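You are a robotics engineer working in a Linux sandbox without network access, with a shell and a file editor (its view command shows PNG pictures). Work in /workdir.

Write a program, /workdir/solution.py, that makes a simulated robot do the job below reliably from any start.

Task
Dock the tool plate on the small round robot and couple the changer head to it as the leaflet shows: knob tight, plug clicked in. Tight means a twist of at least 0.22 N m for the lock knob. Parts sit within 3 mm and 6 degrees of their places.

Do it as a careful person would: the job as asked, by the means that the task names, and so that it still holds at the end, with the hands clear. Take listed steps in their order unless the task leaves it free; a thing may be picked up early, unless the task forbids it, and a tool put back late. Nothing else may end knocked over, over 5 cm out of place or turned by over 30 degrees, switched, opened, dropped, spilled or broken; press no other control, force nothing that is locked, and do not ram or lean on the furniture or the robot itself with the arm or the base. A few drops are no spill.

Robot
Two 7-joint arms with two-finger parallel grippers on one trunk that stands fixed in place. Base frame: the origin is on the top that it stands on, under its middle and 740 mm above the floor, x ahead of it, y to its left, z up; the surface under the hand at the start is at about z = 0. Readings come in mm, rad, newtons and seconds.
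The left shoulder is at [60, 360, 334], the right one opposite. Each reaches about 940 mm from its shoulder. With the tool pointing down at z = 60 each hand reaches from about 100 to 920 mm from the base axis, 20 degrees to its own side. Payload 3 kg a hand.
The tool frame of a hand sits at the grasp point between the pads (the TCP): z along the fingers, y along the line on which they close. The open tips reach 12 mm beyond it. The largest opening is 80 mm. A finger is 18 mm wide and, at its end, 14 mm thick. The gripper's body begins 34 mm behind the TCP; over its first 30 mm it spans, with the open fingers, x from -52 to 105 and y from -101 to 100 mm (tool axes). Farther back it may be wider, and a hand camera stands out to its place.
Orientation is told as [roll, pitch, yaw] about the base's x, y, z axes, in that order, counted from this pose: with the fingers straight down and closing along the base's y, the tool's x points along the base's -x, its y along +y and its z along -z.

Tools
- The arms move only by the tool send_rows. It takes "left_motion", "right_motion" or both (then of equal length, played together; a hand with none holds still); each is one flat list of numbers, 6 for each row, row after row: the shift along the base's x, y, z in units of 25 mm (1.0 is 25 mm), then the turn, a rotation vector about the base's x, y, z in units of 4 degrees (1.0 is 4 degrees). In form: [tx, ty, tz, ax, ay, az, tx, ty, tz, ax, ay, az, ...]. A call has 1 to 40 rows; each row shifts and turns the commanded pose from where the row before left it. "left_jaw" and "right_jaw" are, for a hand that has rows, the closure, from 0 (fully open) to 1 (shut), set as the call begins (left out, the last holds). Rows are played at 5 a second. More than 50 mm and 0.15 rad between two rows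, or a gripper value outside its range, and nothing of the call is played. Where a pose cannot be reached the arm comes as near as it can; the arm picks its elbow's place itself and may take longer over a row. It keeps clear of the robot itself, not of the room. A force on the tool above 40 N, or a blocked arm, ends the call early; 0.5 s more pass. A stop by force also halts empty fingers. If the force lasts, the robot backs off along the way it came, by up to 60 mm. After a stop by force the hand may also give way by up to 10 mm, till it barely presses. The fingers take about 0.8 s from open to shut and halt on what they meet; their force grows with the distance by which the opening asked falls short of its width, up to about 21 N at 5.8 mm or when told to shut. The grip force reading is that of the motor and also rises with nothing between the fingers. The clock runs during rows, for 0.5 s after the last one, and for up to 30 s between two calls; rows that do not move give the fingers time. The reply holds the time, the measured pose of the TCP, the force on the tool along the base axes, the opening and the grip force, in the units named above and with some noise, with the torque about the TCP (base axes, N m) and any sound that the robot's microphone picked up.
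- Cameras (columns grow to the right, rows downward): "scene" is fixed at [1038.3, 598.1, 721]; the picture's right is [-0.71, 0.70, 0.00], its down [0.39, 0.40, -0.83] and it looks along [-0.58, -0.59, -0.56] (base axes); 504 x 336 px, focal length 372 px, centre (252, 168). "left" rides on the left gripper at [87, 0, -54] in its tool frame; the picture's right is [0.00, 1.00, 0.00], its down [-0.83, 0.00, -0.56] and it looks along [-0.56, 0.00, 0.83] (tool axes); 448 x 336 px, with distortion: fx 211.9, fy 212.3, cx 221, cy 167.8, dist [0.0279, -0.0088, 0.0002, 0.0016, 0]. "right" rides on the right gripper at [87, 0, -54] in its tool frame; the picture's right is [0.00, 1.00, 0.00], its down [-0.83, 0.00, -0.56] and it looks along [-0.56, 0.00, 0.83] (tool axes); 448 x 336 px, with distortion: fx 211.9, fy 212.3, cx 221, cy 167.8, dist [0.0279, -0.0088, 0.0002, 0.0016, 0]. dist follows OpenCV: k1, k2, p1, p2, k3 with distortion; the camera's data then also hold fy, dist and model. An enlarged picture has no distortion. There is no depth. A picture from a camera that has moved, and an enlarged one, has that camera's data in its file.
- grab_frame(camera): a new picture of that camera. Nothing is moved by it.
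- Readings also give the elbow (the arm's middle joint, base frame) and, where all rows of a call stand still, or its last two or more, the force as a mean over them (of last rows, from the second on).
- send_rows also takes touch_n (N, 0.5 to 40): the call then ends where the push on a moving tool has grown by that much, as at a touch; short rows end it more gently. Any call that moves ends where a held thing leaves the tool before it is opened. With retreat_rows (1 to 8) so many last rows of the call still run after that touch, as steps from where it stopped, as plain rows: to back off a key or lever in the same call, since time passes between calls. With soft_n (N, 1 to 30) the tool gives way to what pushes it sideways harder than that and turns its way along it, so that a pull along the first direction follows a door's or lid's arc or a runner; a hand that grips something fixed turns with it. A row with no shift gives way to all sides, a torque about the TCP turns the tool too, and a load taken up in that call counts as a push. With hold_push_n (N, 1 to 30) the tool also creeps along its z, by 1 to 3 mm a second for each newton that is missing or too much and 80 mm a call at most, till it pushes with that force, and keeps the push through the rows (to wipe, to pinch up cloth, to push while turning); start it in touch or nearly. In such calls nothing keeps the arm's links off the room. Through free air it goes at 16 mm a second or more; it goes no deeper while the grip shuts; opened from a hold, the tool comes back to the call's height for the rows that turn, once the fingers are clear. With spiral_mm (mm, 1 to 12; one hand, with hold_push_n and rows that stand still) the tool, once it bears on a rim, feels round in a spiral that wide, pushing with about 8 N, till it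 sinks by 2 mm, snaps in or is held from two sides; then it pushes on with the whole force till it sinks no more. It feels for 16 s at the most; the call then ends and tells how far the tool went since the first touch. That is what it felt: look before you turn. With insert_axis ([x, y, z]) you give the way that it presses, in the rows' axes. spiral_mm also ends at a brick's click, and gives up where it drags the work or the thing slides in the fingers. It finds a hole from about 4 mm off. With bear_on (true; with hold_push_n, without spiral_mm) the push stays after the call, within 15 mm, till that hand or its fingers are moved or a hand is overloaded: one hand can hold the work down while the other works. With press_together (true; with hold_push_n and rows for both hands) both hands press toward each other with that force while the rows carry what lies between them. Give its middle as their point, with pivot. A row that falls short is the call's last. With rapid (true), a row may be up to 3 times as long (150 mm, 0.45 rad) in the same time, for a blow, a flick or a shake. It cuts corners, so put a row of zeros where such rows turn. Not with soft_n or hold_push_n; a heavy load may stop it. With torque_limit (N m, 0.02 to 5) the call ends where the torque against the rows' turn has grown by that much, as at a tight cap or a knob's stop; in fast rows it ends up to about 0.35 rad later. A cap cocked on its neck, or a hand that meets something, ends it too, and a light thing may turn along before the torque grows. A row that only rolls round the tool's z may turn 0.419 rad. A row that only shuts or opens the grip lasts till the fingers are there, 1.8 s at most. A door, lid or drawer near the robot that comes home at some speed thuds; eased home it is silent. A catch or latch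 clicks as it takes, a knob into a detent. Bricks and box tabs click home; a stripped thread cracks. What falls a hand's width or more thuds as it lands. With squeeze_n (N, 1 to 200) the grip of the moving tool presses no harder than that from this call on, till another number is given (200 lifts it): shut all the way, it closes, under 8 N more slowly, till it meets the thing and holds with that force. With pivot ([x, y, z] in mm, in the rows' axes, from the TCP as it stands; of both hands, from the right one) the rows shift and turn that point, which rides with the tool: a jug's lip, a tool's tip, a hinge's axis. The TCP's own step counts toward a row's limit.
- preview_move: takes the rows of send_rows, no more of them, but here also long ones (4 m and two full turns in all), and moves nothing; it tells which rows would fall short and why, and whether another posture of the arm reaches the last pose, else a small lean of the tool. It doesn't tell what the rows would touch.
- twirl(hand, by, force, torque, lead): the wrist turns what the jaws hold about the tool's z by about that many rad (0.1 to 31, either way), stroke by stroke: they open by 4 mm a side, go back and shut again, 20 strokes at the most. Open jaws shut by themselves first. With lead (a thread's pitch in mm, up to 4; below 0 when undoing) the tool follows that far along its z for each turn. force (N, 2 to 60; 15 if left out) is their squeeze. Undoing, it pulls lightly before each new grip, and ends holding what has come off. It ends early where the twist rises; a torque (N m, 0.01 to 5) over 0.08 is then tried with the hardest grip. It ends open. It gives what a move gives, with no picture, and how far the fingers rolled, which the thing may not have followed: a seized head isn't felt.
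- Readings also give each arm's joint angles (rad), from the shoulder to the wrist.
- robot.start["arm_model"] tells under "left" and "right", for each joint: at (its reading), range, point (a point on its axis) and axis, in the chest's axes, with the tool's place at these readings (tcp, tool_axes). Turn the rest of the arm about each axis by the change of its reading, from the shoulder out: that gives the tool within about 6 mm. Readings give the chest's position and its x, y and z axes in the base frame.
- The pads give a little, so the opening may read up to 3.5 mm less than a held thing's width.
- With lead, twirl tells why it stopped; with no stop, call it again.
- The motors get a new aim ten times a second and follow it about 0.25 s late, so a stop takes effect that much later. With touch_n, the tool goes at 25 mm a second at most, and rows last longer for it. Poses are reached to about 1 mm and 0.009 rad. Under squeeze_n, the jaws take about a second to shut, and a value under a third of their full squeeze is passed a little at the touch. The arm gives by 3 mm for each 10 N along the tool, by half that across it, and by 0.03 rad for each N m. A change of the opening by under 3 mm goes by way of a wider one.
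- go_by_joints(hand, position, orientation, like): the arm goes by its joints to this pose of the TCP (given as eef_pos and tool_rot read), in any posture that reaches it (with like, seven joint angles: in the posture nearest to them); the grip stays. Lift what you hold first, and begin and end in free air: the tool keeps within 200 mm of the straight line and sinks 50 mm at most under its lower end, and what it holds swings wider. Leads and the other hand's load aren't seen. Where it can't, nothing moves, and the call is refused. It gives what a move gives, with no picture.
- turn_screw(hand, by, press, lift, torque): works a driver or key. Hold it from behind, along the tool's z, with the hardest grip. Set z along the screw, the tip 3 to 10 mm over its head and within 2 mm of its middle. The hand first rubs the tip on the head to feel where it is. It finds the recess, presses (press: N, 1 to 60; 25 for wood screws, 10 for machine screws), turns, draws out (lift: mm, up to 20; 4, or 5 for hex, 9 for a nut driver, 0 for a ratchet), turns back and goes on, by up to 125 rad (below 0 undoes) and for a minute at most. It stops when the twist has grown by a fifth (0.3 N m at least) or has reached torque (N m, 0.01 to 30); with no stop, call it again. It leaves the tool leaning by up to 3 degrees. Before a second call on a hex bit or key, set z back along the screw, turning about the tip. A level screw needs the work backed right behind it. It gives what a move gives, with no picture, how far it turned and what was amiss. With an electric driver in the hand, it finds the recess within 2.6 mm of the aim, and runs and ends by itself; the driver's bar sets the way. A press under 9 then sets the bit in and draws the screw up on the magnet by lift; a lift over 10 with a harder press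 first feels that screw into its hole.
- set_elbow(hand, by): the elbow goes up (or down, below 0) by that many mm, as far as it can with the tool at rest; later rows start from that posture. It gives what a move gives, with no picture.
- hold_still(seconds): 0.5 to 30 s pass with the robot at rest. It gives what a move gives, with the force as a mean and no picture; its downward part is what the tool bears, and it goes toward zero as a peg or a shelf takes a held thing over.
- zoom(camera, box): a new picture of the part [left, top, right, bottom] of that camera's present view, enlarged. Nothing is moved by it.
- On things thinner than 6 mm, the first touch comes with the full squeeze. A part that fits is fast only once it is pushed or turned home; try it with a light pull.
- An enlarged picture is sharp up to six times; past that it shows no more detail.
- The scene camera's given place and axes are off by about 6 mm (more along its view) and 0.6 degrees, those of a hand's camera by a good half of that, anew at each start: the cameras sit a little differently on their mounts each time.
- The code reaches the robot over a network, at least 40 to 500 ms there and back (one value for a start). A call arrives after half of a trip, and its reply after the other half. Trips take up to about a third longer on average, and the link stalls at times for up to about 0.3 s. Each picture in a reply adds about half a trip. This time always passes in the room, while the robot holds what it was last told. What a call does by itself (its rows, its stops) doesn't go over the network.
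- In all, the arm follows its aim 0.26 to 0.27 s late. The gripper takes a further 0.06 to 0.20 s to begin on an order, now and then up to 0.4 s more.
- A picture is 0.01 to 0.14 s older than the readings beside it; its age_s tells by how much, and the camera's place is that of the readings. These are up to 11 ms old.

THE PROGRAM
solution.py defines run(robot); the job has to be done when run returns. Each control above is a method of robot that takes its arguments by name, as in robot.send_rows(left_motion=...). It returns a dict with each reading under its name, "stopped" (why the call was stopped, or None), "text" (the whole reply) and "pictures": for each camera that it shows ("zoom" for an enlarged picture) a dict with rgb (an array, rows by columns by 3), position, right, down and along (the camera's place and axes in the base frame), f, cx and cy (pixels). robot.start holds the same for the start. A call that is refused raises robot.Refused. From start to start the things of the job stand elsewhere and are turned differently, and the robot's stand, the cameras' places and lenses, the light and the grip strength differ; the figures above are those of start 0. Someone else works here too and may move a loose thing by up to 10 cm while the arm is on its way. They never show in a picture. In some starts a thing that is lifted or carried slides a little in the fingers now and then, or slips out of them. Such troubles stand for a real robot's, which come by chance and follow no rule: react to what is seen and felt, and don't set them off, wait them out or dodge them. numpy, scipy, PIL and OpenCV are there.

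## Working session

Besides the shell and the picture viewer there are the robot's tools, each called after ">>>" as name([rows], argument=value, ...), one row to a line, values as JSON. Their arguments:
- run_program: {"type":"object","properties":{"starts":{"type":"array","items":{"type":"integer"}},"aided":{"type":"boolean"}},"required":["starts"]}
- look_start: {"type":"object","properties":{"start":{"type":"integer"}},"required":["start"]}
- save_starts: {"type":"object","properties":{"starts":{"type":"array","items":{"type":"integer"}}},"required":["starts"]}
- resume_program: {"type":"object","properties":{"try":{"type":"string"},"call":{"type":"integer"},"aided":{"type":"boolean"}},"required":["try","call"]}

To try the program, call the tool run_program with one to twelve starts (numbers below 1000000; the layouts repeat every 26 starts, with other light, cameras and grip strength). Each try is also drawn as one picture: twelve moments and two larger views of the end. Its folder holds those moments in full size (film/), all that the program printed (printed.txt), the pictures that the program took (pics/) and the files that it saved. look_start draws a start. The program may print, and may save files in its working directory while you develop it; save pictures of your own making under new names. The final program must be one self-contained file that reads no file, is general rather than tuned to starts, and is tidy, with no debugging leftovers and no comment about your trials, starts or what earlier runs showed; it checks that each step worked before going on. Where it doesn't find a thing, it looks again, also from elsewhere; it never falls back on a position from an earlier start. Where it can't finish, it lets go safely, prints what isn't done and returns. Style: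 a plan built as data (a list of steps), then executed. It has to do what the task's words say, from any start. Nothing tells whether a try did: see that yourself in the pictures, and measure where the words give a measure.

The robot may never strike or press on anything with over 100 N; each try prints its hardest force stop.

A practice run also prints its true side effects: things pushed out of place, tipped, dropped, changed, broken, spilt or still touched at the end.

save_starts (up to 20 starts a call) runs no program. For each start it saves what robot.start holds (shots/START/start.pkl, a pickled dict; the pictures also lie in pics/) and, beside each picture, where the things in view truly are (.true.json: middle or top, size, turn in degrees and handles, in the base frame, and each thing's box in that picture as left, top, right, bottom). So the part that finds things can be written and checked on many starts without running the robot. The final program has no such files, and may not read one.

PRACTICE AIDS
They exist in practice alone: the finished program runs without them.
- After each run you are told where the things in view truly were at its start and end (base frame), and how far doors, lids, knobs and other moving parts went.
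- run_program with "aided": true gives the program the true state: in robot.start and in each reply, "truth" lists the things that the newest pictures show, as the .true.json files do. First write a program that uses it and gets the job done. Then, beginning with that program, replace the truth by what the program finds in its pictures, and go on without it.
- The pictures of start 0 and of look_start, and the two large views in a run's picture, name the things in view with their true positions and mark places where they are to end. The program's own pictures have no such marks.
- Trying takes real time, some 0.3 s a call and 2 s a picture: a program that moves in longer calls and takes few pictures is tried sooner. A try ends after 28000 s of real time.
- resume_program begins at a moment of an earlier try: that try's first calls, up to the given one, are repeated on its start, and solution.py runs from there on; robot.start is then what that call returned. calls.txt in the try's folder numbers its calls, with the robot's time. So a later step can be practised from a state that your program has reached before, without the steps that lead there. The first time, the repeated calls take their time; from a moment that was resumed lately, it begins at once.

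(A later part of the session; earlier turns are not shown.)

```bash
cd /workdir && cat src/3_vision.py
```

```text
# -------------------------------------------------------------------------------------- vision

MOUNT_SLACK = np.array([3, 3, 3, 0.4, 0.4, 0.4])
NEUTRAL = np.array([0.2, -0.16])
HUES = {"blue": (134, 0.4), "green": (-150, 0.2), "gold": (-82, 0.22), "orange": (-49, 0.25), "red": (-5, 0.25),
        "blue ink": (124, 0.12), "orange ink": (-28, 0.14)}


def ramp(values, low, high):
    return np.clip((values - low) / (high - low), 0, 1).astype(np.float32)


def blurred(image, sigma):
    return cv2.GaussianBlur(image, (0, 0), sigma)


class Camera:
    """A camera, with what has been learnt of it: its mount's error, and the table's tint in its pictures."""

    def __init__(self, robot, name):
        picture = robot.start["pictures"][name]
        self.robot, self.name = robot, name
        self.size = np.array(picture["rgb"].shape[1::-1])
        self.focal, self.centre = picture["f"], np.array([picture["cx"], picture["cy"]])
        self.mount, self.bias, self.tint = np.zeros(6), np.zeros(3), np.zeros(2)
        self.learn_tint(View(picture, self))

    def learn_tint(self, view):
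        """The table is the commonest bluish thing in a wide picture."""
        chroma = view.chroma.reshape(-1, 2) + self.tint
        bluish = chroma[chroma[:, 1] - chroma[:, 0] > 0.2]
        if len(bluish) > 0.04 * len(chroma):
            self.tint = np.median(bluish, axis=0)
            for _ in range(4):
                self.tint = np.median(chroma[length(chroma - self.tint) < 0.08], axis=0)

    def take(self, middle=None, zoom=1.0, hand=None):
        """An enlarged picture, which is free of distortion."""
        half = self.size / 2 / np.clip(zoom, 1.02, 5)
        middle = np.clip(self.size / 2 if middle is None else middle, half, self.size - half)
        frame = [int(round(value)) for value in (*(middle - half), *(middle + half))]
        return View(ask(self.robot, "zoom", camera=self.name, box=frame)["pictures"]["zoom"], self, hand)


class View:
    """A picture, its camera, and the hand that the camera rides on."""

    def __init__(self, picture, camera, hand=None):
        self.rgb = np.asarray(picture["rgb"], np.float32)
        self.size = np.array(self.rgb.shape[1::-1])
        self.camera, self.hand, self.maps = camera, hand, {}
        self.given = np.eye(4)
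        axes = np.array([picture["right"], picture["down"], picture["along"]], float).T
        self.given[:3, :3] = Rotation.from_matrix(axes).as_matrix()
        self.given[:3, 3] = picture["position"] + camera.bias
        self.focal = np.array([picture["f"], picture.get("fy", picture["f"])], float)
        self.centre = np.array([picture["cx"], picture["cy"]], float) - 0.5

    def halved(self):
        if "halved" not in self.maps:
            half = self.maps["halved"] = copy.copy(self)
            half.rgb, half.maps = cv2.pyrDown(self.rgb), {}
            half.size, half.focal, half.centre = np.array(half.rgb.shape[1::-1]), self.focal / 2, self.centre / 2
        return self.maps["halved"]

    @property
    def chroma(self):
        """Log ratios of red and blue to green, less the table's."""
        logs = np.log(blurred(self.rgb, 0.7) + 4)
        return logs[..., [0, 2]] - logs[..., [1]] - self.camera.tint

    def colour(self, name):
        """For each pixel, from 0 to 1, how well it fits a colour."""
        if name not in self.maps:
            chroma = self.chroma
            tinge = chroma - NEUTRAL
            if name in HUES:
                hue, least = HUES[name]
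                fit = ramp(length(tinge), least - 0.07, least + 0.05) * ramp(np.abs(wrapped(heading(tinge) - hue)), 26, 14)
            elif name == "not gold":
                fit = 1 - self.colour("gold")
            elif name == "table":
                fit = ramp(length(chroma), 0.12, 0.06)
            elif name == "print":
                fit = ramp(blurred(self.edge_maps().max(0) * self.colour("white"), 5), 0.2, 0.55)
            elif name in ("steel", "black"):
                fit = ramp(length(chroma - NEUTRAL / 2), 0.32, 0.2)
            else:
                fit = ramp(length(tinge), 0.19, 0.11)
            self.maps[name] = fit
        return self.maps[name]

    def oddness(self, span):
        """How far each pixel stands out, in light or colour, from what lies within some pixels of it."""
        logs = np.log(blurred(self.rgb, 0.8) + 8)
        excess = logs - cv2.medianBlur((logs * 44 + 0.5).astype(np.uint8), 2 * int(span) + 1) / 44
        return np.maximum(ramp(np.abs(excess.mean(2)), 0.05, 0.25), ramp(np.abs(excess[..., 0] - excess[..., 2]), 0.08, 0.17))

    def edge_maps(self):
        """For eight directions, how clearly an edge crosses each pixel or its neighbours."""
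        if "edges" not in self.maps:
            smooth = blurred(self.rgb, 0.7)
            dx, dy = (cv2.Sobel(smooth, cv2.CV_32F, *order) / 8 for order in ((1, 0), (0, 1)))
            xx, yy, xy = (dx * dx).sum(2), (dy * dy).sum(2), (dx * dy).sum(2)
            strength = ramp(np.sqrt(xx + yy) / (smooth.mean(2) + 25), 0.012, 0.05)
            angle = np.arctan2(2 * xy, xx - yy) / 2
            maps = [strength * ramp(np.abs(np.cos(angle - k * np.pi / 8)), 0.75, 0.96) for k in range(8)]
            self.maps["edges"] = np.array([(cv2.dilate(each, None) + blurred(each, 1)) / 2 for each in maps])
        return self.maps["edges"]

    @property
    def pose(self):
        return self.given @ nudge(self.camera.mount)

    @property
    def eye(self):
        return self.pose[:3, 3]

    def project(self, points, camera=None):
        camera = self.pose if camera is None else camera
        local = (points - camera[:3, 3]) @ camera[:3, :3]
        return self.centre + self.focal * local[..., :2] / np.maximum(local[..., 2:], 1e-3)

    def at_height(self, pixels, z):
        """Where the rays through these pixels meet a level."""
        flat = (np.asarray(pixels, float) - self.centre) / self.focal
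        rays = np.concatenate([flat, np.ones_like(flat[..., :1])], -1) @ self.pose[:3, :3].T
        return self.eye + rays * (z - self.eye[2]) / np.minimum(rays[..., 2:], -1e-3)

    def scale(self, point):
        """Pixels for each mm at that point."""
        return self.focal[0] / max((point - self.eye) @ self.pose[:3, 2], 1)

    def shows(self, points, others=()):
        pixels, eye = self.project(points), self.eye
        seen = ((pixels > 2) & (pixels < self.size - 3)).all(1)
        for other in [*others, *([self.hand] if self.hand else [])]:
            seen[seen] = ~other.hides(points[seen], eye)
        return seen


def outline(thing, view, others=()):
    """The edge points that a view should show: in the thing's frame, as pixels, with their normals."""
    edges = thing.shape.edges
    eye = moved(inverse(thing.pose), view.eye)
    sight = unit(eye - edges[:, :3])
    first, second = ((edges[:, i:i + 3] * sight).sum(1) for i in (6, 9))
    bend = (edges[:, 6:9] * edges[:, 9:]).sum(1)
    creased = (np.minimum(first, second) > 0) & ((bend < 0.5) | (bend > 0.99999))
    edges = edges[(first * second < 0) | creased]
    edges = edges[view.shows(moved(thing.pose, edges[:, :3]), [thing, *others])]
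    pixels = view.project(moved(thing.pose, edges[:, :3]))
    along = unit(view.project(moved(thing.pose, edges[:, :3] + 0.05 * edges[:, 3:6])) - pixels)
    return edges[:, :3], pixels, along[:, ::-1] * (1, -1)


def patches(thing, view, others=()):
    """For each of a thing's colours, pixels at which a view should show it."""
    faces, colours = thing.shape.faces, thing.shape.colours
    facing = (faces[:, 3:] * unit(moved(inverse(thing.pose), view.eye) - faces[:, :3])).sum(1) > 0.35
    facing &= (faces[:, 5] > 0.7) | np.isin(colours, ("grey", "black"), invert=True)
    result = {}
    for colour in sorted(set(colours[facing]) - {""}):
        points = moved(thing.pose, faces[facing & (colours == colour), :3])
        points = points[::len(points) // 50 + 1]
        points = points[view.shows(points, [thing, *others])]
        if len(points) > 3:
            result[colour] = view.project(points)
    return result


def surround(thing, view, others=()):
    """Pixels just outside a thing, where the table should show if the thing stands on it."""
    hull = cv2.convexHull(view.project(moved(thing.pose, thing.shape.corners)).astype(np.float32))[:, 0]
    hull = np.r_[hull, hull[:1]]
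    run = np.r_[0, np.cumsum(length(np.diff(hull, axis=0)))]
    pixels = np.stack([np.interp(np.linspace(0, run[-1], 40, endpoint=False), run, each) for each in hull.T], 1)
    pixels += 5.5 * unit(pixels - pixels.mean(0))
    return pixels[view.shows(view.at_height(pixels, 0), others)]


def colour_score(thing, view, others=()):
    fits = [sample(view.colour(colour), pixels[None]).mean() for colour, pixels in patches(thing, view, others).items()]
    return float(np.mean(fits)) if fits else 0.0


def sample(image, pixels):
    pixels = pixels.astype(np.float32)
    return cv2.remap(image, pixels[..., 0], pixels[..., 1], cv2.INTER_LINEAR, borderMode=cv2.BORDER_REPLICATE)


def nearest_edges(view, pixels, normals, reach):
    """For each pixel: the distance along its normal to the clearest edge nearby, and how clear that is."""
    steps = np.arange(-reach - 2, reach + 2.01, 0.5)
    profile = sample(view.rgb, pixels[:, None] + steps[:, None] * normals[:, None])
    slope = length(gaussian_filter1d(profile, 1.6, axis=1, order=1))[:, 3:-3]
    steps = steps[3:-3]
    before, here, after = slope[:, :-2], slope[:, 1:-1], slope[:, 2:]
    peaks = np.where((here >= before) & (here > after), here, 0)
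    best = (np.sqrt(peaks) * np.exp(-0.7 * (steps[1:-1] / reach) ** 2)).argmax(1)
    before, peak, after = (values[np.arange(len(best)), best] for values in (before, peaks, after))
    fraction = np.clip(0.25 * (before - after) / np.minimum(before - 2 * peak + after, -1e-6), -0.25, 0.25)
    contrast = peak / (profile.mean((1, 2)) + 25)
    return steps[best + 1] + fraction, np.clip((contrast - 0.006) / 0.02, 0, 1)


def refine(thing, views, slack, others=(), axes=None, reaches=(5, 3, 2), mount_slack=np.zeros(6)):
    """Fit a thing's edges to pictures. Its score is the share of edges found where they should be.

    `slack` tells how far it may shift along and turn about `axes` (the base's if left out);
    `mount_slack` does the same for the camera's mount, which is then corrected too.
    """
    frame = np.eye(4) if axes is None else axes.copy()
    frame[:3, 3] = thing.middle
    before, after = frame, inverse(frame) @ thing.pose
    slack = np.r_[slack, mount_slack].astype(float)
    free, values, mount = slack > 0, np.zeros(12), views[0].camera.mount.copy()
    for reach in reaches:
        current, matches = thing.at(before @ nudge(values[:6]) @ after), []
        for view in views:
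            points, pixels, normals = outline(current, view, others)
            if len(points):
                shifts, weights = nearest_edges(view, pixels, normals, reach)
                matches.append((view, points, pixels + shifts[:, None] * normals, normals, weights))
        if sum(len(match[1]) for match in matches) < 12:
            return Thing(thing.name, thing.pose, thing.shape)

        def misses():
            placed, shift = before @ nudge(values[:6]) @ after, values[6:] if free[6:].any() else None
            return np.concatenate([
                ((view.project(moved(placed, points), None if shift is None else view.given @ nudge(mount + shift))
                  - found) * normals).sum(1) for view, points, found, normals, _ in matches])

        def residuals(guess):
            values[free] = guess
            miss = misses() / (reach / 4)
            return np.r_[np.sqrt(weights * np.log1p(miss ** 2)) * np.sign(miss), 2 * guess / slack[free]]

        weights = np.concatenate([match[4] for match in matches])
        values[free] = least_squares(residuals, values[free] + 1e-3, x_scale=slack[free], max_nfev=12,
                                     diff_step=None).x
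        if free[6:].any():
            views[0].camera.mount[:] = mount + values[6:]
    score = float(np.mean(weights * np.exp(-0.5 * misses() ** 2)))
    return Thing(thing.name, before @ nudge(values[:6]) @ after, thing.shape, score)


def slide(thing, view, radius, others=()):
    """Slide a thing over its level, by up to about that radius, to where its edges and colours fit best."""
    while view.scale(thing.middle) * min(thing.shape.radius, 70) > 42:
        view = view.halved()
    points, pixels, normals = outline(thing, view, others)
    colours = patches(thing, view, others)
    if len(pixels) < 12 or not colours:
        return Thing(thing.name, thing.pose, thing.shape)
    anchor = moved(thing.pose, points.mean(0))
    reach = int(np.clip(radius * view.scale(anchor), 2, 24))

    def gathered(maps, layers, at):
        padded = np.pad(maps, ((0, 0), (reach, reach), (reach, reach)))
        windows = sliding_window_view(padded, (2 * reach + 1,) * 2, axis=(1, 2))
        return windows[layers, at[:, 1].round().astype(int), at[:, 0].round().astype(int)].mean(0)

    fit = gathered(view.edge_maps(), (heading(normals) / 22.5).round().astype(int) % 8, pixels)
    fit = fit * (0.15 + np.mean([gathered(view.colour(name)[None], 0, at) for name, at in colours.items()], axis=0))
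    around = surround(thing, view) if abs(thing.skin[:, 2].min()) < 11 else []
    if len(around):
        fit *= 0.2 + 0.8 * gathered(view.colour("table")[None], 0, around)
    best = np.array(np.unravel_index(fit.argmax(), fit.shape))[::-1] - reach
    shift = view.at_height(view.project(anchor) + best, anchor[2]) - anchor
    return Thing(thing.name, pose(shift) @ thing.pose, thing.shape, float(fit.max()))


def judged(thing, view, others=(), slack=None):
    """Fit a thing that stands on a level to a picture, and score it by its edges and colours."""
    symmetric = thing.name in ROUND_PARTS and upright(thing)
    reach = max(2.5, view.scale(thing.middle) * min(thing.shape.radius, 70) / 12)
    thing = refine(thing, [view], slack or [4, 4, 0, 0, 0, 0 if symmetric else 6], others, reaches=(reach, reach / 2 + 1, 2))
    thing.score *= 0.2 + 0.8 * colour_score(thing, view, others)
    around = surround(thing, view, others) if abs(thing.skin[:, 2].min()) < 11 else []
    if len(around):
        thing.score *= ramp(sample(view.colour("table"), around[None]).mean(), -0.1, 0.7)
    return thing


def fit_in_hand(part, view, tool):
    """Fit a held part to a picture: as it was gripped or, if that fits clearly better, slid or swung."""
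    spin = 0 if part.name in ROUND_PARTS else 1.5
    best = refine(part, [view], [1.5, 0.5, 0.4, 0.4, 1, spin], axes=tool, reaches=(7, 4, 2))
    coarse = view.halved()
    guesses = [part.at(tool @ pose((0, 0, sunk), pitch=swing) @ inverse(tool) @ part.pose)
               for sunk in (-3, 0, 3, 6, 10, 14) for swing in (0, -7, 7, -15, 15, -25, 25)]
    guesses = sorted((slide(guess, coarse, 9) for guess in guesses), key=lambda each: -each.score)
    for guess in guesses[:3]:
        guess = refine(guess, [view], [3, 1, 3, 0.5, 5, 2 * spin], axes=tool, reaches=(7, 4, 2))
        sideways = abs(moved(inverse(tool), guess.middle)[1] - moved(inverse(tool), part.middle)[1])
        if guess.score > best.score + 0.08 and sideways < 3:
            best = guess
    return best


def visible_share(thing, view, others=()):
    return view.shows(thing.skin, others).mean()


def seeds(view, solid, others):
    """Pixels at which a blob of a solid's colour and size stands out, the clearest first."""
    span, coarse = np.sort(np.ptp(solid.corners, axis=0))[1] * view.scale(view.at_height(view.size / 2, 0)), view
    while span > 20:
        span, coarse = span / 2, coarse.halved()
    plain = solid.colour == "steel"
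    image = coarse.oddness(2 * span + 2) if plain else coarse.colour(solid.colour)
    blob = blurred(image, 0.3 * span + 0.3) - (1.3 if plain else 0.8) * blurred(image, 1.3 * span + 1)
    peaks = np.argwhere((blob == cv2.dilate(blob, np.ones((int(span) | 1,) * 2))) & (blob > 0.08))
    for pixel in peaks[np.argsort(-blob[tuple(peaks.T)])][:40, ::-1] * view.focal / coarse.focal:
        level = level_under(view, pixel, 6, others)
        spot = view.at_height(pixel, level + 6)
        if length(spot[:2]) < 1300 and view.shows(spot[None], others)[0]:
            yield pixel, level


def rest_poses(name, lying):
    """The ways in which a thing can rest on a level: standing, or lying after a fall."""
    if lying:
        turns = [pose(yaw=yaw, pitch=90) for yaw in range(0, 360, 12)] if name in ROUND_PARTS else []
    elif name in ROUND_PARTS:
        turns = [pose()]
    else:
        turns = [pose(yaw=yaw) for yaw in range(0, 180 if name == "holder" else 360, 9)]
    return [pose(-moved(turn, SHAPES[name].corners)[:, 2].min() * UP) @ turn for turn in turns]


def end_for_end(thing):
    return thing.at(pose(thing.middle, 180) @ pose(-thing.middle) @ thing.pose)


def search(name, view, others=(), may_lie=False):
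    """Things of this kind that a picture seems to show. Lying ones have to fit a little better."""
    shape, found = SHAPES[name], []
    solid = max(shape.solids, key=lambda each: (each.colour in HUES, bool(each.colour), each.hull.volume))
    sites = itertools.islice(seeds(view, solid, others), 3 if solid.colour in HUES else 8)
    for (pixel, level), lying in itertools.product(sites, {False, may_lie}):
        guesses = []
        for rest in rest_poses(name, lying):
            anchor = moved(rest, solid.corners.mean(0))
            guess = Thing(name, pose(view.at_height(pixel, level + anchor[2]) - anchor) @ rest)
            guesses.append(slide(guess, view, 0.3 * shape.radius + 8))
        guesses = sorted((guess for guess in guesses if guess.score > 0.15), key=lambda each: -each.score)[:2]
        for guess in guesses + [end_for_end(guess) for guess in guesses if lying]:
            thing = judged(guess, view, others)
            thing.score -= 0.06 * lying
            clash = any(other.distance(thing.skin).min() < -6 or other.distance(thing.middle) < 3 for other in others)
            if not clash and visible_share(thing, view, others) > 0.55:
                found.append(thing)
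    return found


def level_under(view, pixel, height, others):
    """The height of the surface that bears what is seen at a pixel: the table, or a flat top on it."""
    for other in others:
        if other.name in ("round robot", "holder"):
            top = other.skin[:, 2].max()
            if other.distance(view.at_height(pixel, top + height) - (height + 2) * UP) < 0:
                return top
    return 0.0


def table_region(view):
    """The outlines, as pixels, of the large table-coloured areas."""
    mask = cv2.morphologyEx((view.colour("table") > 0.5).astype(np.uint8), cv2.MORPH_OPEN, np.ones((5, 5)))
    outlines = cv2.findContours(mask, cv2.RETR_LIST, cv2.CHAIN_APPROX_NONE)[0]
    return [each for each in outlines if cv2.contourArea(each) > 0.015 * mask.size]


def find_drum(view):
    """Where the round robot's body stands in a wide picture, whichever way it faces."""
    table = view.at_height(np.vstack(table_region(view))[:, 0], 0)[:, :2]
    low, high = np.maximum(table.min(0), -1100), np.minimum(table.max(0), 1100)
    places = [np.array([x, y, 0]) for x in np.arange(low[0], high[0], 80) for y in np.arange(low[1], high[1], 80)]
    guesses = [Thing("drum", pose(place)) for place in places]
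    guesses = [slide(guess, view, 50) for guess in guesses if visible_share(guess, view) > 0.7]
    guesses = sorted(guesses, key=lambda each: -each.score)[:4]
    return max((judged(guess, view, slack=[10, 10, 0, 0, 0, 0]) for guess in guesses), key=lambda each: each.score)


def ring_pixels(centre, view):
    """Where a picture shows the middles of the two rings on the round robot that stands near a place."""
    steps = np.arange(-100, 100, 0.5)
    grid = centre + np.dstack([*np.meshgrid(steps, steps), np.full((len(steps),) * 2, 100)])
    radii = np.hypot(*np.mgrid[-40:41, -40:41]) / 2
    band = np.exp(-0.5 * ((radii - 13.5) / 1.2) ** 2)
    stencil = band / band.sum() - (radii < 20) / (radii < 20).sum()
    matches = [cv2.filter2D(sample(view.colour(ring.colour), view.project(grid)), -1, stencil) for ring in RINGS]
    middles = np.array([grid.reshape(-1, 3)[match.argmax()] for match in matches])
    clear = min(match.max() for match in matches) > 0.2 and abs(length(middles[1] - middles[0]) - 76) < 7
    return view.project(middles) if clear else None


def find_rings(centre, view):
    """The round robot, if a picture shows its rings."""
    pixels = ring_pixels(centre, view)
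    if pixels is None:
        return None
    blue, orange = view.at_height(pixels, 100)
    return Thing("round robot", pose((blue + orange) / 2 - 100 * UP, heading(orange - blue)))


def tune_camera(rings, views):
    """Correct a hand camera's mount until its pictures of the round robot agree. Returns the round robot."""
    sightings = [(view, ring_pixels(rings.pose[:3, 3], view)) for view in views]
    sightings = [(view, pixels) for view, pixels in sightings if pixels is not None]
    if len(sightings) < 4:
        raise Trouble("too few pictures show the rings")

    def placed(values):
        return rings.pose @ pose((values[0], values[1], 0), values[2])

    def residuals(values):
        middles = moved(placed(values), [ring.centre for ring in RINGS])
        misses = [view.project(middles, view.given @ nudge(values[3:])) - pixels for view, pixels in sightings]
        return np.r_[np.ravel(misses), 0.5 * values[3:] / MOUNT_SLACK]

    values = least_squares(residuals, np.full(9, 1e-3), loss="soft_l1").x
    views[0].camera.mount[:] = values[3:]
    return refine(rings.at(placed(values)), views, [1, 1, 0, 0, 0, 0.5], reaches=(3, 2), mount_slack=MOUNT_SLACK / 2)


def leaflet_guesses(view):
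    """Poses at which the leaflet's foot runs along a straight border of the table's colour."""
    guesses = []
    for border in table_region(view):
        corners = view.at_height(cv2.approxPolyDP(border, 2.0, True)[:, 0], 0)
        for first, second in zip(corners, np.roll(corners, 1, axis=0)):
            if 70 < length(second - first) < 470:
                for start, end in ((first, second), (second, first)):
                    turn = pose(yaw=heading(end - start))
                    guesses += [pose(start - moved(turn, (-210, -95, 0))) @ turn,
                                pose(end - moved(turn, (210, -95, 0))) @ turn]
    return [Thing("leaflet", guess) for guess in guesses if length(guess[:2, 3]) < 1300]


def leaflet_support(leaflet, view, others):
    """How much of a leaflet's outline a picture shows against the table, with print inside it."""
    _, pixels, normals = outline(leaflet, view, others)
    faces = moved(leaflet.pose, leaflet.shape.faces[::5, :3])
    faces = faces[view.shows(faces, others)]
    if len(pixels) < 5 or len(faces) < 5:
        return 0.0
    outward = 4 * normals * np.sign(((pixels - view.project(leaflet.middle)) * normals).sum(1))[:, None]
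    table, inside = view.colour("table"), view.project(faces)[None]
    border = (sample(table, (pixels + outward)[None]) - 2 * sample(table, (pixels - outward)[None])).sum()
    return float(border + (0.5 * sample(view.colour("print"), inside) - sample(table, inside) - 0.15).sum())


def find_leaflet(views, others):
    guesses = [guess for view in views for guess in leaflet_guesses(view)]
    for _ in range(2):
        for guess in guesses:
            guess.score = sum(leaflet_support(guess, view, others) for view in views)
        guesses = sorted(guesses, key=lambda each: -each.score)[:4]
        best = guesses[0] if guesses and guesses[0].score > 20 else None
        guesses += [refine(guess, views, [15, 15, 0, 0, 0, 4], others, reaches=(8, 4)) for guess in guesses]
    return best
```

```bash
cd /workdir && cat src/4_arm.py
```

```text
# ---------------------------------------------------------------------------------------- arms

UPPER_ARM, FOREARM = slice(0, 5), slice(5, 15)
LINK_RADII = [62] * 10 + [70, 80] + [55] * 3
HAND_BALLS = np.array([[0, 0, -20, 55], [0, 62, -70, 50], [0, -62, -70, 50], [90, 0, -65, 30]])
BALL_RADII = np.r_[LINK_RADII, HAND_BALLS[:, 3]]


class Arm:
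    """One arm with its hand and camera: what it can reach, where it is, and its motions."""

    def __init__(self, robot, side, readings):
        self.robot, self.side, self.readings = robot, side, readings
        self.camera = Camera(robot, side)
        model, chest = robot.start["arm_model"][side], np.eye(4)
        chest[:3] = np.c_[np.transpose(readings["chest axes"]), readings["chest position"]]
        self.zero, self.limits = np.array(model["at"]), np.array(model["range"])
        self.points, self.axes = moved(chest, model["point"]), unit(np.array(model["axis"]) @ chest[:3, :3].T)
        self.tool_at_zero = np.eye(4)
        self.tool_at_zero[:3] = chest[:3] @ np.r_[np.c_[np.transpose(model["tool_axes"]), model["tcp"]], [[0, 0, 0, 1]]]
        self.twists = np.zeros((7, 4, 4))
        self.twists[:, :3, :3] = np.cross(np.eye(3), self.axes[:, None])
        self.twists[:, :3, 3] = np.cross(self.points, self.axes)
        self.shoulder = self.points[0]
        self.roll_sign = np.sign(self.chain(self.zero[None])[1][0, 6] @ -self.tool_at_zero[:3, 2])
        self.aim = self.tool

    # What the readings tell.

    @property
    def tool(self):
        roll, pitch, yaw = np.degrees(self.readings[self.side + "_tool_rot"])
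        return pose(self.readings[self.side + "_eef_pos"] + self.camera.bias, yaw, pitch, roll) @ TOOL_DOWN

    @property
    def joints(self):
        return np.array(self.readings[self.side + "_joint angles"])

    @property
    def state(self):
        return self.unwound(state_of(self.tool), self.joints[6])

    @property
    def opening(self):
        return self.readings[self.side + "_gripper_width"]

    # Kinematics.

    def azimuth(self, states):
        return heading(states[..., :2] - self.shoulder[:2])

    def unwound(self, states, wrist=None):
        """The same states, with the yaw that lies nearest to the wrist's angle (or its mid range)."""
        states = np.array(states, float)
        wrist = self.limits[6].mean() if wrist is None else wrist
        near = self.azimuth(states) + self.roll_sign * np.degrees(wrist)
        states[..., 3] = near + wrapped(states[..., 3] - near)
        return states

    def chain(self, joints):
        """For rows of joint angles: a point on each joint's axis, the axes, and the tool's pose."""
        change = (joints - self.zero)[..., None, None]
        links = np.eye(4) + np.sin(change) * self.twists + (1 - np.cos(change)) * (self.twists @ self.twists)
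        for joint in range(1, 7):
            links[:, joint] = links[:, joint - 1] @ links[:, joint]
        points, axes = ((links[..., :3, :3] @ vectors[..., None])[..., 0] for vectors in (self.points, self.axes))
        return points + links[..., :3, 3], axes, links[:, 6] @ self.tool_at_zero

    def joint_step(self, joints, goals, scale, freedom, damping):
        """A least change of the joints toward some poses of the tool, and how far off those are."""
        points, axes, tools = self.chain(joints)
        twist = Rotation.from_matrix(goals[:, :3, :3] @ tools[:, :3, :3].transpose(0, 2, 1)).as_rotvec()
        error = np.c_[(goals[:, :3, 3] - tools[:, :3, 3]) / scale, twist]
        jacobian = np.concatenate([np.cross(axes, tools[:, None, :3, 3] - points) / scale, axes], 2) * freedom[:, None]
        gain = np.linalg.solve(jacobian.transpose(0, 2, 1) @ jacobian + damping * np.eye(6), error[..., None])
        step = (jacobian @ gain)[..., 0] * freedom
        return step / np.maximum(1, 2 * np.abs(step).max(1, keepdims=True)), length(error)

    def solve(self, states):
        """Joint angles for hand states, elbow up, and whether each state is reached."""
        goals, joints = tool_poses(states), np.tile([0, 0.2, 0, 2.0, 0, 0.9, 0], (len(states), 1))
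        joints[:, 0] = np.radians(self.azimuth(states)) * np.sign(self.axes[0, 2])
        joints[:, 6] = np.radians(states[:, 3] - self.azimuth(states)) * self.roll_sign
        for _ in range(24):
            joints = np.clip(joints, self.limits[:, 0], self.limits[:, 1])
            step, error = self.joint_step(joints, goals, 300, np.array([1, 1, 0.15, 1, 1, 1, 1]), 0.002)
            joints = joints + step
        return joints, error < 0.005

    def track(self, states):
        """The joint angles that the arm will pass through: it moves its joints as little as it can."""
        joints, result = self.joints[None], []
        for goal in tool_poses(states):
            for _ in range(3):
                joints = joints + self.joint_step(joints, goal[None], 1000, np.ones(7), 1e-5)[0]
            result.append(joints[0])
        return np.array(result)

    def balls(self, joints):
        """Centres of balls (see BALL_RADII) that fill the links and the hand."""
        points, axes, tools = self.chain(np.reshape(joints, (-1, 7)))

        def housing(joint, reach):
            return [points[:, joint] + side * reach * axes[:, joint] for side in (1, -1)]

        def link(joint):
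            return [points[:, joint] + (points[:, joint + 1] - points[:, joint]) * share for share in (0.25, 0.5, 0.75)]

        centres = housing(1, 68) + link(1) + housing(3, 58) + housing(5, 62) + link(3)
        in_tool = [(0, 0, -260), (0, 0, -205), (0, 0, -150), *HAND_BALLS[:, :3]]
        return np.stack(centres + [tools[:, :3, :3] @ point + tools[:, :3, 3] for point in np.array(in_tool)], 1)

    def postures(self, states):
        return self.balls(self.solve(np.array(states, float))[0])

    def silhouette(self, inset=0):
        """Points round the arm as it stands now."""
        balls = zip(self.balls(self.joints)[0], BALL_RADII)
        return np.vstack([centre + circle(radius - inset, 0, 12) for centre, radius in balls])

    # Motions.

    def call(self, control, **arguments):
        reply = ask(self.robot, control, **arguments)
        self.readings.update(reply)
        return reply

    def rows(self, states):
        """The rows that take the commanded pose through these states."""
        poses = np.r_[self.aim[None], tool_poses(states)]
        twists = Rotation.from_matrix(poses[1:, :3, :3] @ poses[:-1, :3, :3].transpose(0, 2, 1)).as_rotvec()
        return np.c_[np.diff(poses[:, :3, 3], axis=0) / 25, np.degrees(twists) / 4].ravel().tolist()

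    def trust_readings(self, share):
        """Bring the remembered command closer to the measured pose."""
        gap = inverse(self.aim) @ self.tool
        twist = Rotation.from_matrix(gap[:3, :3]).as_rotvec(degrees=True)
        self.aim = self.aim @ nudge(share * np.r_[gap[:3, 3], twist])

    def play(self, states, opening=None, **options):
        """Send one row for each state. Returns the last reply."""
        if opening is not None:
            options[self.side + "_jaw"] = float(np.clip(1 - opening / 80, 0, 1))
        for first in range(0, len(states), 40):
            part = states[first:first + 40]
            reply = self.call("send_rows", **{self.side + "_motion": self.rows(part)}, **options)
            self.aim = tool_poses(part[-1])[0]
            astray = length(self.aim[:3, 3] - self.tool[:3, 3]) > 8
            self.trust_readings(1.0 if reply["stopped"] or astray or "hold_push_n" in options else 0.3)
            if reply["stopped"] or astray:
                break
        return reply

    @property
    def commanded(self):
        return self.unwound(state_of(self.aim), self.joints[6])

    def glide(self, goal, step=30.0, **options):
        """Go straight to a state nearby."""
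        start, goal = self.commanded, np.array(goal, float)
        goal[3] = start[3] + wrapped(goal[3] - start[3])
        return self.play(spaced([start, goal], step)[1:], **options)

    def shift(self, offset, step=30.0, **options):
        return self.glide(self.commanded + np.r_[offset, 0, 0], step, **options)

    def settle(self, goal, tolerance=0.5):
        """Go to a state nearby and work off the error that remains across the table."""
        for _ in range(5):
            self.glide(goal, 12)
            if length(self.state[:2] - goal[:2]) < tolerance:
                break
            self.trust_readings(0.7)

    def set_opening(self, opening):
        return self.play([self.commanded] * 3, opening)

    def lift_elbow(self):
        self.call("set_elbow", hand=self.side, by=80)
        self.trust_readings(0.3)

    def can_play(self, states):
        """Whether the robot itself expects to reach all of these states."""
        states = states[np.unique(np.linspace(0, len(states) - 1, 38).astype(int))]
        return "fall short" not in ask(self.robot, "preview_move", **{self.side + "_motion": self.rows(states)})["text"]

    def set_bias(self, bias):
        """Shift what this arm reads, so that both arms agree on where things are."""
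        self.camera.bias = self.camera.bias + bias
        self.aim = pose(bias) @ self.aim

    # Pictures.

    def look_at_pixel(self, pixel, zoom):
        return self.camera.take(pixel, zoom, Thing("hand", self.tool, hand_shape(round(self.opening), False)))

    def look(self, point=None, radius=None):
        """The camera's whole picture, or one enlarged to show that radius round a point."""
        if point is None:
            return self.look_at_pixel(None, 1)
        local = moved(inverse(self.tool @ CAMERA_IN_TOOL), point)
        pixel = self.camera.centre + self.camera.focal * local[:2] / local[2]
        return self.look_at_pixel(pixel, self.camera.size[1] / 2 / (self.camera.focal * radius / local[2]))


def spaced(states, step):
    """States along straight lines through the given ones, at most `step` mm and a like angle apart."""
    result = [np.array(states[0], float)]
    for start, end in zip(states, states[1:]):
        change = np.subtract(end, start)
        count = int(np.ceil(max(length(change[:3]) / step, length(change[3:]) / min(7.5, step / 2), 1e-6)))
        result += [start + change * (i + 1) / count for i in range(count)]
    return np.array(result)
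```

```bash
cd /workdir && cat src/5_plan.py
```

```text
# ------------------------------------------------------------------------------------ planning

@dataclass(frozen=True)
class Grip:
    """A way to hold a part: its width there, and how far above its foot the fingertips end."""
    width: float
    tips: float
    any_yaw: bool = True
    cost: float = 0

    @property
    def opening(self):
        return self.width + 20


GRIPS = {
    "blue post": [Grip(20, 16), Grip(10, 38.5, cost=25)],
    "orange post": [Grip(20, 16), Grip(7, 38.5, cost=25)],
    "plate": [Grip(8, 24), Grip(54, 9.5, any_yaw=False, cost=15)],
    "pin": [Grip(12, 15.5)],
    "head": [Grip(54, 4, any_yaw=False)],
    "knob": [Grip(35, 3)],
    "plug": [Grip(18, 15)],
}
YAWS = np.arange(0, 360, 15)
PITCH_TIERS = ((0,), (15, -15, 25, -25), (5, -5, 10, -10, 35, 43, 50))
FINGER_TIP = np.array([9, 0, 12])
HOVER = 55
DETOUR = 90
OVERHANG = 15
ARM_GAP = 35


@dataclass(order=True)
class Choice:
    """A hand state for an arm, with what goes with it."""
    cost: float
    arm: Arm = field(compare=False)
    state: np.ndarray = field(compare=False)
    grip: Grip = field(default=None, compare=False)
    direct: bool = field(default=True, compare=False)
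    shift: np.ndarray = field(default=None, compare=False)
    slack: np.ndarray = field(default=None, compare=False)


def ranked(costs, arm, states, **details):
    return sorted(Choice(cost, arm, state, **details) for cost, state in zip(costs, states) if np.isfinite(cost))


def raised(states, height):
    return np.asarray(states, float) + [0, 0, height, 0, 0]


def in_hand(part, tool):
    """The part as it lies in the tool's frame. A round part is spun about its axis to face the fingers."""
    held = inverse(tool) @ part.pose
    if part.name in ROUND_PARTS:
        across = unit(np.cross((0, 1, 0), held[:3, 2]))
        held[:3, :2] = np.c_[across, np.cross(held[:3, 2], across)]
    return part.at(held)


def lean(held):
    """The angle between a held part's axis and the hand's."""
    return angle_between(held.pose[:3, 2], -UP)


def grasp_states(part, grip, pitches):
    """Hand states from which the fingers close on a part, and nothing else of the hand touches it."""
    axis = part.pose[:3, 2]
    if grip.any_yaw and upright(part):
        yaws = YAWS
    else:
        yaws = heading(axis if grip.any_yaw else part.pose[:3, 0]) + np.array([0, 180])
    states = np.array([[0, 0, 0, yaw, pitch] for yaw in yaws for pitch in pitches], float)
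    turns = tool_poses(states)[:, :3, :3]
    along, down = (np.abs(vector @ turns) @ FINGER_TIP for vector in (axis, UP))
    states[:, :3] = moved(part.pose, (grip.tips + along)[:, None] * UP)
    states[:, 2] = np.maximum(states[:, 2], part.skin[:, 2].min() + down + 2)
    gaps = hand_shape(round(grip.opening)).distance((part.skin - states[:, None, :3]) @ turns).min(1)
    return states[(gaps > 2) & (-turns[:, :, 2] @ axis > -0.02)]


class World:
    """What stands where, and which hand states and paths keep clear of it."""

    def __init__(self, arms):
        self.arms, self.things, self.failures = arms, {}, []
        self.fixtures = [Thing("mast", pose())] + [Thing("arm base", pose(arm.shoulder * (1, 1, 0))) for arm in arms]
        self.table = self.known_free = np.zeros((0, 2))
        self.note_free(np.vstack([arm.silhouette() for arm in arms] + [thing.skin for thing in self.fixtures]))

    def others(self, *skip):
        return [thing for key, thing in self.things.items() if key not in skip] + self.fixtures

    def skins(self, *skip):
        return np.vstack([thing.skin for thing in self.others(*skip)])

    def note_free(self, points):
        """No wall stands between points that lie inside the room."""
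        self.known_free = hull_of(self.known_free, points[:, :2])

    def beyond(self, points, *areas):
        """How far points lie outside the outline of some areas."""
        sides = ConvexHull(np.vstack(areas)).equations
        return (points[..., :2] @ sides[:, :2].T + sides[:, 2]).max(-1)

    def overhang(self, balls):
        """How far postures reach past the table's edge, where a wall may stand."""
        return np.maximum((self.beyond(balls, self.table, self.known_free) + BALL_RADII).max(1), 0)

    def rate(self, arm, states, opening, skip=(), held=None, margin=2.5, most_overhang=np.inf):
        """A cost for each hand state: infinite if out of reach or closer to something than the margin."""
        joints, reached = arm.solve(states)
        slack = np.minimum(joints - arm.limits[:, 0], arm.limits[:, 1] - joints) - [0, 0, 0, 0.04, 0, 0, 0.06]
        slack = np.c_[slack, joints[:, 3] - 0.5]
        balls, tools, hand = arm.balls(joints), tool_poses(states), hand_shape(round(opening))
        overhang = self.overhang(balls)
        cost = 30 * np.maximum(0.35 - slack, 0).sum(1) + 0.4 * overhang
        cost[~reached | (slack.min(1) < 0.03) | (overhang > most_overhang)] = np.inf
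        points = self.skins(*skip)
        foreign = KDTree(points[length(points[:, :2] - arm.shoulder[:2]) > 190], balanced_tree=False)
        link_gaps = foreign.query(balls[:, FOREARM], distance_upper_bound=130)[0] - BALL_RADII[FOREARM]
        margins = np.broadcast_to(margin, len(states))
        for i in np.flatnonzero(np.isfinite(cost)):
            back, tool = inverse(tools[i]), tools[i]
            near = moved(back, points[length(points - moved(tool, (0, 0, -60))) < 175])
            gap = min(hand.distance(near).min(initial=50), link_gaps[i].min(),
                      (hand.distance(moved(back, balls[i, UPPER_ARM])) - BALL_RADII[UPPER_ARM]).min())
            if held is not None:
                gap = min(gap, held.distance(near).min(initial=50), moved(tool, held.skin)[:, 2].min())
            floor = moved(tool, hand.corners)[:, 2].min()
            cost[i] += np.inf if gap < margins[i] or floor < 1.2 else 0.03 * max(25 - gap, 0) ** 2
        return cost

    def rate_descent(self, arm, states, opening, skip=(), margin=2.5):
        """As rate, for states that are entered from straight above. Those like one that failed cost more."""
        cost = self.rate(arm, states, opening, skip, margin=margin)
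        usable = np.isfinite(cost)
        if usable.any():
            cost[usable] += 0.5 * self.rate(arm, raised(states[usable], HOVER), opening, skip)
        for failure in self.failures:
            alike = (np.abs(states - failure.state) < (20, 20, 20, 35, 8)).all(1)
            cost += 50 * alike * (failure.arm is arm)
        return cost

    def effort(self, arm, states, active):
        """A small cost for the way to these states, for waking the other arm, and for crowding it."""
        change, crossing = states - arm.state, np.maximum(-np.sign(arm.shoulder[1]) * states[:, 1], 0)
        return 0.004 * length(change[:, :3]) + 0.012 * np.abs(change[:, 3]) + 8 * (arm is not active) + 0.07 * crossing

    def hidden_share(self, points, state, skip=()):
        """The share of some points that other things hide from the camera."""
        eye = (tool_poses(state)[0] @ CAMERA_IN_TOOL)[:3, 3]
        return np.any([thing.hides(points, eye) for thing in self.others(*skip)], axis=0).mean()

    def placings(self, arm, key, held, grip, seat, margin=2.5):
        """Ways to put a held part at a pose, the cheapest first."""
        tools = [seat @ pose(yaw=yaw) @ inverse(held.pose) for yaw in (YAWS if held.name in ROUND_PARTS else [0])]
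        states = [state_of(tool) for tool in tools if abs(tool[2, 1]) < 0.15 and tool[2, 2] < -0.3]
        if not states:
            return []
        states = arm.unwound(states)
        off_centre = np.abs(states[:, 3] - arm.azimuth(states) - arm.roll_sign * np.degrees(arm.limits[6].mean()))
        return ranked(self.rate_descent(arm, states, grip.width + 12, [key], margin) + 0.015 * off_centre, arm, states)

    def grasps(self, key, seat, active, most_lean=90):
        """Ways to grip a part, counting what it then costs to seat it or to set it down in between."""
        part, choices, endings = self.things[key], [], {}
        spots = part.skin[::len(part.skin) // 20 + 1]
        for pitches in PITCH_TIERS:
            for grip, arm in itertools.product(GRIPS[part.name] if upright(part) else GRIPS[part.name][:1], self.arms):
                states = arm.unwound(grasp_states(part, grip, pitches))
                if not len(states) or (choices and min(choices).cost < grip.cost + 15):
                    continue
                cost = self.rate_descent(arm, states, grip.opening, [key]) + grip.cost
                cost += self.effort(arm, states, active) + 0.45 * np.abs(states[:, 4]) * upright(part)
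                for choice in ranked(cost, arm, states, grip=grip)[:12]:
                    held = in_hand(part, tool_poses(choice.state)[0])
                    kind = (arm.side, grip, *(held.pose[:3, :3].round(1).ravel() + 0.0))
                    if kind not in endings:
                        placings = self.placings(arm, key, held, grip, seat) if lean(held) < most_lean else []
                        endings[kind] = placings[0].cost if placings else np.inf
                    choice.direct = endings[kind] < DETOUR
                    choice.cost += 0.1 * lean(held) + min(endings[kind], DETOUR)
                    choice.cost += sum(20 * self.hidden_share(spots, raised(choice.state, z), [key]) for z in (0, HOVER))
                    choices.append(choice)
            if choices and min(choices).cost < 30:
                break
        return sorted(choices)

    def free_places(self, key):
        """Poses on the open table at which a part could be set down: standing before lying, the roomiest first."""
        part, centre = self.things[key], self.things["round robot"].pose[:3, 3]
        places = np.array([centre * (1, 1, 0) + radius * direction(yaw) for radius in (230, 290, 350) for yaw in YAWS])
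        room = np.minimum(KDTree(self.skins(key)[:, :2]).query(places[:, :2])[0], -self.beyond(places, self.table))
        awkward = np.min([np.abs(length(places - arm.shoulder * (1, 1, 0)) - 520) for arm in self.arms], axis=0)
        order = np.argsort(0.05 * length(places - part.pose[:3, 3]) + 0.1 * awkward - np.minimum(room, 130))
        places = [places[i] for i in order if room[i] > part.shape.radius + 25][:8]
        rests = [rest_poses(part.name, False)[::10], [] if upright(part) else rest_poses(part.name, True)[::5]]
        return [pose(place) @ rest for group in rests for place in places for rest in group]

    def with_thing(self, key, thing):
        """A copy of the world in which one thing stands elsewhere."""
        world = copy.copy(self)
        world.things = {**self.things, key: thing}
        return world

    def pushes(self, key, seat, active):
        """Ways to slide a flat or lying part, with shut fingers, to where it can be gripped."""
        part, points, choices = self.things[key], self.skins(key), []
        ways = [(0, 1, 0), (0, -1, 0)] + ([(-1, 0, 0)] if upright(part) else [(0, 0, 1), (0, 0, -1)])
        for forward in np.array(ways) @ part.pose[:3, :3].T:
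            ends = []
            for distance in (35, 55, 80, 110, 140):
                there = part.at(pose(distance * forward) @ part.pose)
                if there.distance(points).min() < min(12, part.distance(points).min() - 2) or not self.bears(there):
                    break
                grasps = self.with_thing(key, there).grasps(key, seat, active)
                ends += [(grasp.cost + 0.1 * distance, distance) for grasp in grasps[:1]]
            behind = part.middle + ((part.skin - part.middle) @ forward).min() * forward
            for arm, gap in itertools.product(self.arms if ends else (), (17, 23, 30)):
                states = arm.unwound([[*(behind - gap * forward), heading(forward) + yaw, pitch]
                                      for yaw in (0, 90, 180, 270) for pitch in range(-28, 50, 7)])
                states[:, 2] = part.skin[:, 2].min() + np.abs(tool_poses(states)[:, 2, :3]) @ FINGER_TIP + 3
                cost = self.rate_descent(arm, states, 0) + self.effort(arm, states, active) + 0.2 * np.abs(states[:, 4])
                states, cost = states[np.isfinite(cost)], cost[np.isfinite(cost)]
                for end_cost, distance in sorted(ends)[:3] if len(states) else ():
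                    shift = (distance + gap - 14) * forward
                    way_cost = np.max([self.rate_descent(arm, states + np.r_[share * shift, 0, 0], 0, [key])
                                       for share in (0.33, 0.67, 1)], axis=0)
                    choices += ranked(cost + way_cost + end_cost, arm, states, shift=shift, slack=(gap - 12) * forward)
        return sorted(choices)

    def bears(self, thing):
        """Whether a thing is well inside the edge of the table, or of the round robot if it is up there."""
        if thing.skin[:, 2].min() > 50:
            return length((thing.skin - self.things["round robot"].middle)[:, :2]).max() < 105
        return self.beyond(thing.skin, self.table).max() < -30

    def viewpoints(self, arms, active, target, distance, skip=(), yaws=YAWS[::2], pitches=(0, -15, 20)):
        """Hand states from which the camera sees a point unhindered, above and beside the fingers."""
        choices, spots = [], target + circle(25, 8, 6)
        for arm in arms:
            states = np.array([[0, 0, 0, yaw, pitch] for yaw in yaws for pitch in pitches], float)
            cameras = tool_poses(states) @ CAMERA_IN_TOOL
            states[:, :3] = target - distance * cameras[:, :3, :3] @ unit(np.array([0, -0.25, 1])) - cameras[:, :3, 3]
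            states = arm.unwound(states)
            cost = self.rate(arm, states, 80, margin=20, most_overhang=OVERHANG)
            for choice in ranked(cost + self.effort(arm, states, active) + 0.15 * np.abs(states[:, 4]), arm, states):
                choice.cost += 60 * self.hidden_share(spots, choice.state, skip)
                choices.append(choice)
        return sorted(choices)

    def routes(self, arm, goal, opening, skip=(), held=None):
        """Clear paths to a state, one state for each row. Tight or roundabout ones only if there are no others."""
        start, goal, found = arm.commanded, np.array(goal, float), []
        most_overhang = self.overhang(arm.postures([start, goal])).max() + OVERHANG
        for paths, margin in ((self.plain_paths, 22), (self.plain_paths, 9), (self.roundabout_paths, 9)):
            for path in paths(arm, start, goal):
                states = spaced(path, 35 if held or margin < 22 else 45)
                from_ends = np.minimum(length(states[1:, :2] - start[:2]), length(states[1:, :2] - goal[:2]))
                cost = self.rate(arm, states[1:], opening, skip, held, np.minimum(1 + from_ends / 3, margin), most_overhang)
                if np.isfinite(cost).all():
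                    found.append((cost.max() + 0.3 * len(states), states[1:]))
                    if cost.max() < max(cost[0], cost[-1]) + 4 or len(found) > 5:
                        break
            if found:
                break
        return [states for _, states in sorted(found, key=lambda pair: pair[0])]

    def plain_paths(self, arm, start, goal):
        """Straight there, or up, across and down."""
        yield [start, goal]
        for height, eased in itertools.product((max(start[2], goal[2]), 170, 240, 320, 410), (False, True)):
            if height >= max(start[2], goal[2]) - (60 if height > 400 else 0):
                ends = [self.eased(arm, state) if eased else state.copy() for state in (start, goal)]
                ends[0][2] = ends[1][2] = height
                yield [start, *ends, goal]
                yield [start, *self.arc(arm, *ends), goal]

    def roundabout_paths(self, arm, start, goal):
        """Paths that leave and arrive by points picked at random."""
        chance = np.random.default_rng(0)
        for _ in range(25):
            ends = np.array([start, goal]) + chance.normal(size=(2, 5)) * (70, 70, 0, 15, 8)
            ends[:, 2] = np.maximum(ends[:, 2], chance.uniform(170, 380))
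            yield [start, *self.arc(arm, *ends), goal]

    def rows_on_course(self, arm, states):
        """How many rows of a path the arm can play before its elbow strays toward a possible wall."""
        planned, actual = self.overhang(arm.postures(states)), self.overhang(arm.balls(arm.track(states)))
        return np.r_[actual > np.maximum(planned + 5, OVERHANG), True].argmax()

    @staticmethod
    def eased(arm, state):
        """A state in the same direction from the shoulder, at a comfortable reach."""
        reach = np.clip(length(state[:2] - arm.shoulder[:2]), 390, 660)
        return np.r_[(arm.shoulder + reach * direction(arm.azimuth(state)))[:2], state[2:4], 0]

    @staticmethod
    def arc(arm, start, end):
        """States from one to another, swinging round the shoulder."""
        polar = [np.r_[length(state[:2] - arm.shoulder[:2]), arm.azimuth(state), state[2:]] for state in (start, end)]
        return [np.r_[(arm.shoulder + each[0] * direction(each[1]))[:2], each[2:]] for each in np.linspace(*polar, 5)]

    @staticmethod
    def gap_between(first_balls, second_balls):
        """For each posture of the first arm, its least distance from any posture of the second."""
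        gaps = length(first_balls[:, None, :, None] - second_balls[None, :, None])
        return (gaps - BALL_RADII[:, None] - BALL_RADII).min((1, 2, 3))

    def parkings(self, arm, needed, wanted):
        """States in which an idle arm leaves room for postures that the other one needs, and may want later."""
        states = np.array([[*(arm.shoulder + reach * direction(azimuth))[:2], z, azimuth + twist, 0]
                           for reach in (290, 380, 480) for azimuth in range(-90, 91, 10) for z in (330, 470)
                           for twist in (0, 90, -90)])
        balls = arm.postures(states)
        gap = self.gap_between(balls, needed)
        states, balls, gap = (values[gap > ARM_GAP + 5] for values in (states, balls, gap))
        if not len(states):
            return []
        cost = self.rate(arm, states, arm.opening, margin=25, most_overhang=OVERHANG) + self.effort(arm, states, arm)
        cost += 0.15 * np.maximum(130 - gap, 0) + 0.15 * np.maximum(130 - self.gap_between(balls, wanted), 0)
        return ranked(cost, arm, states)
```

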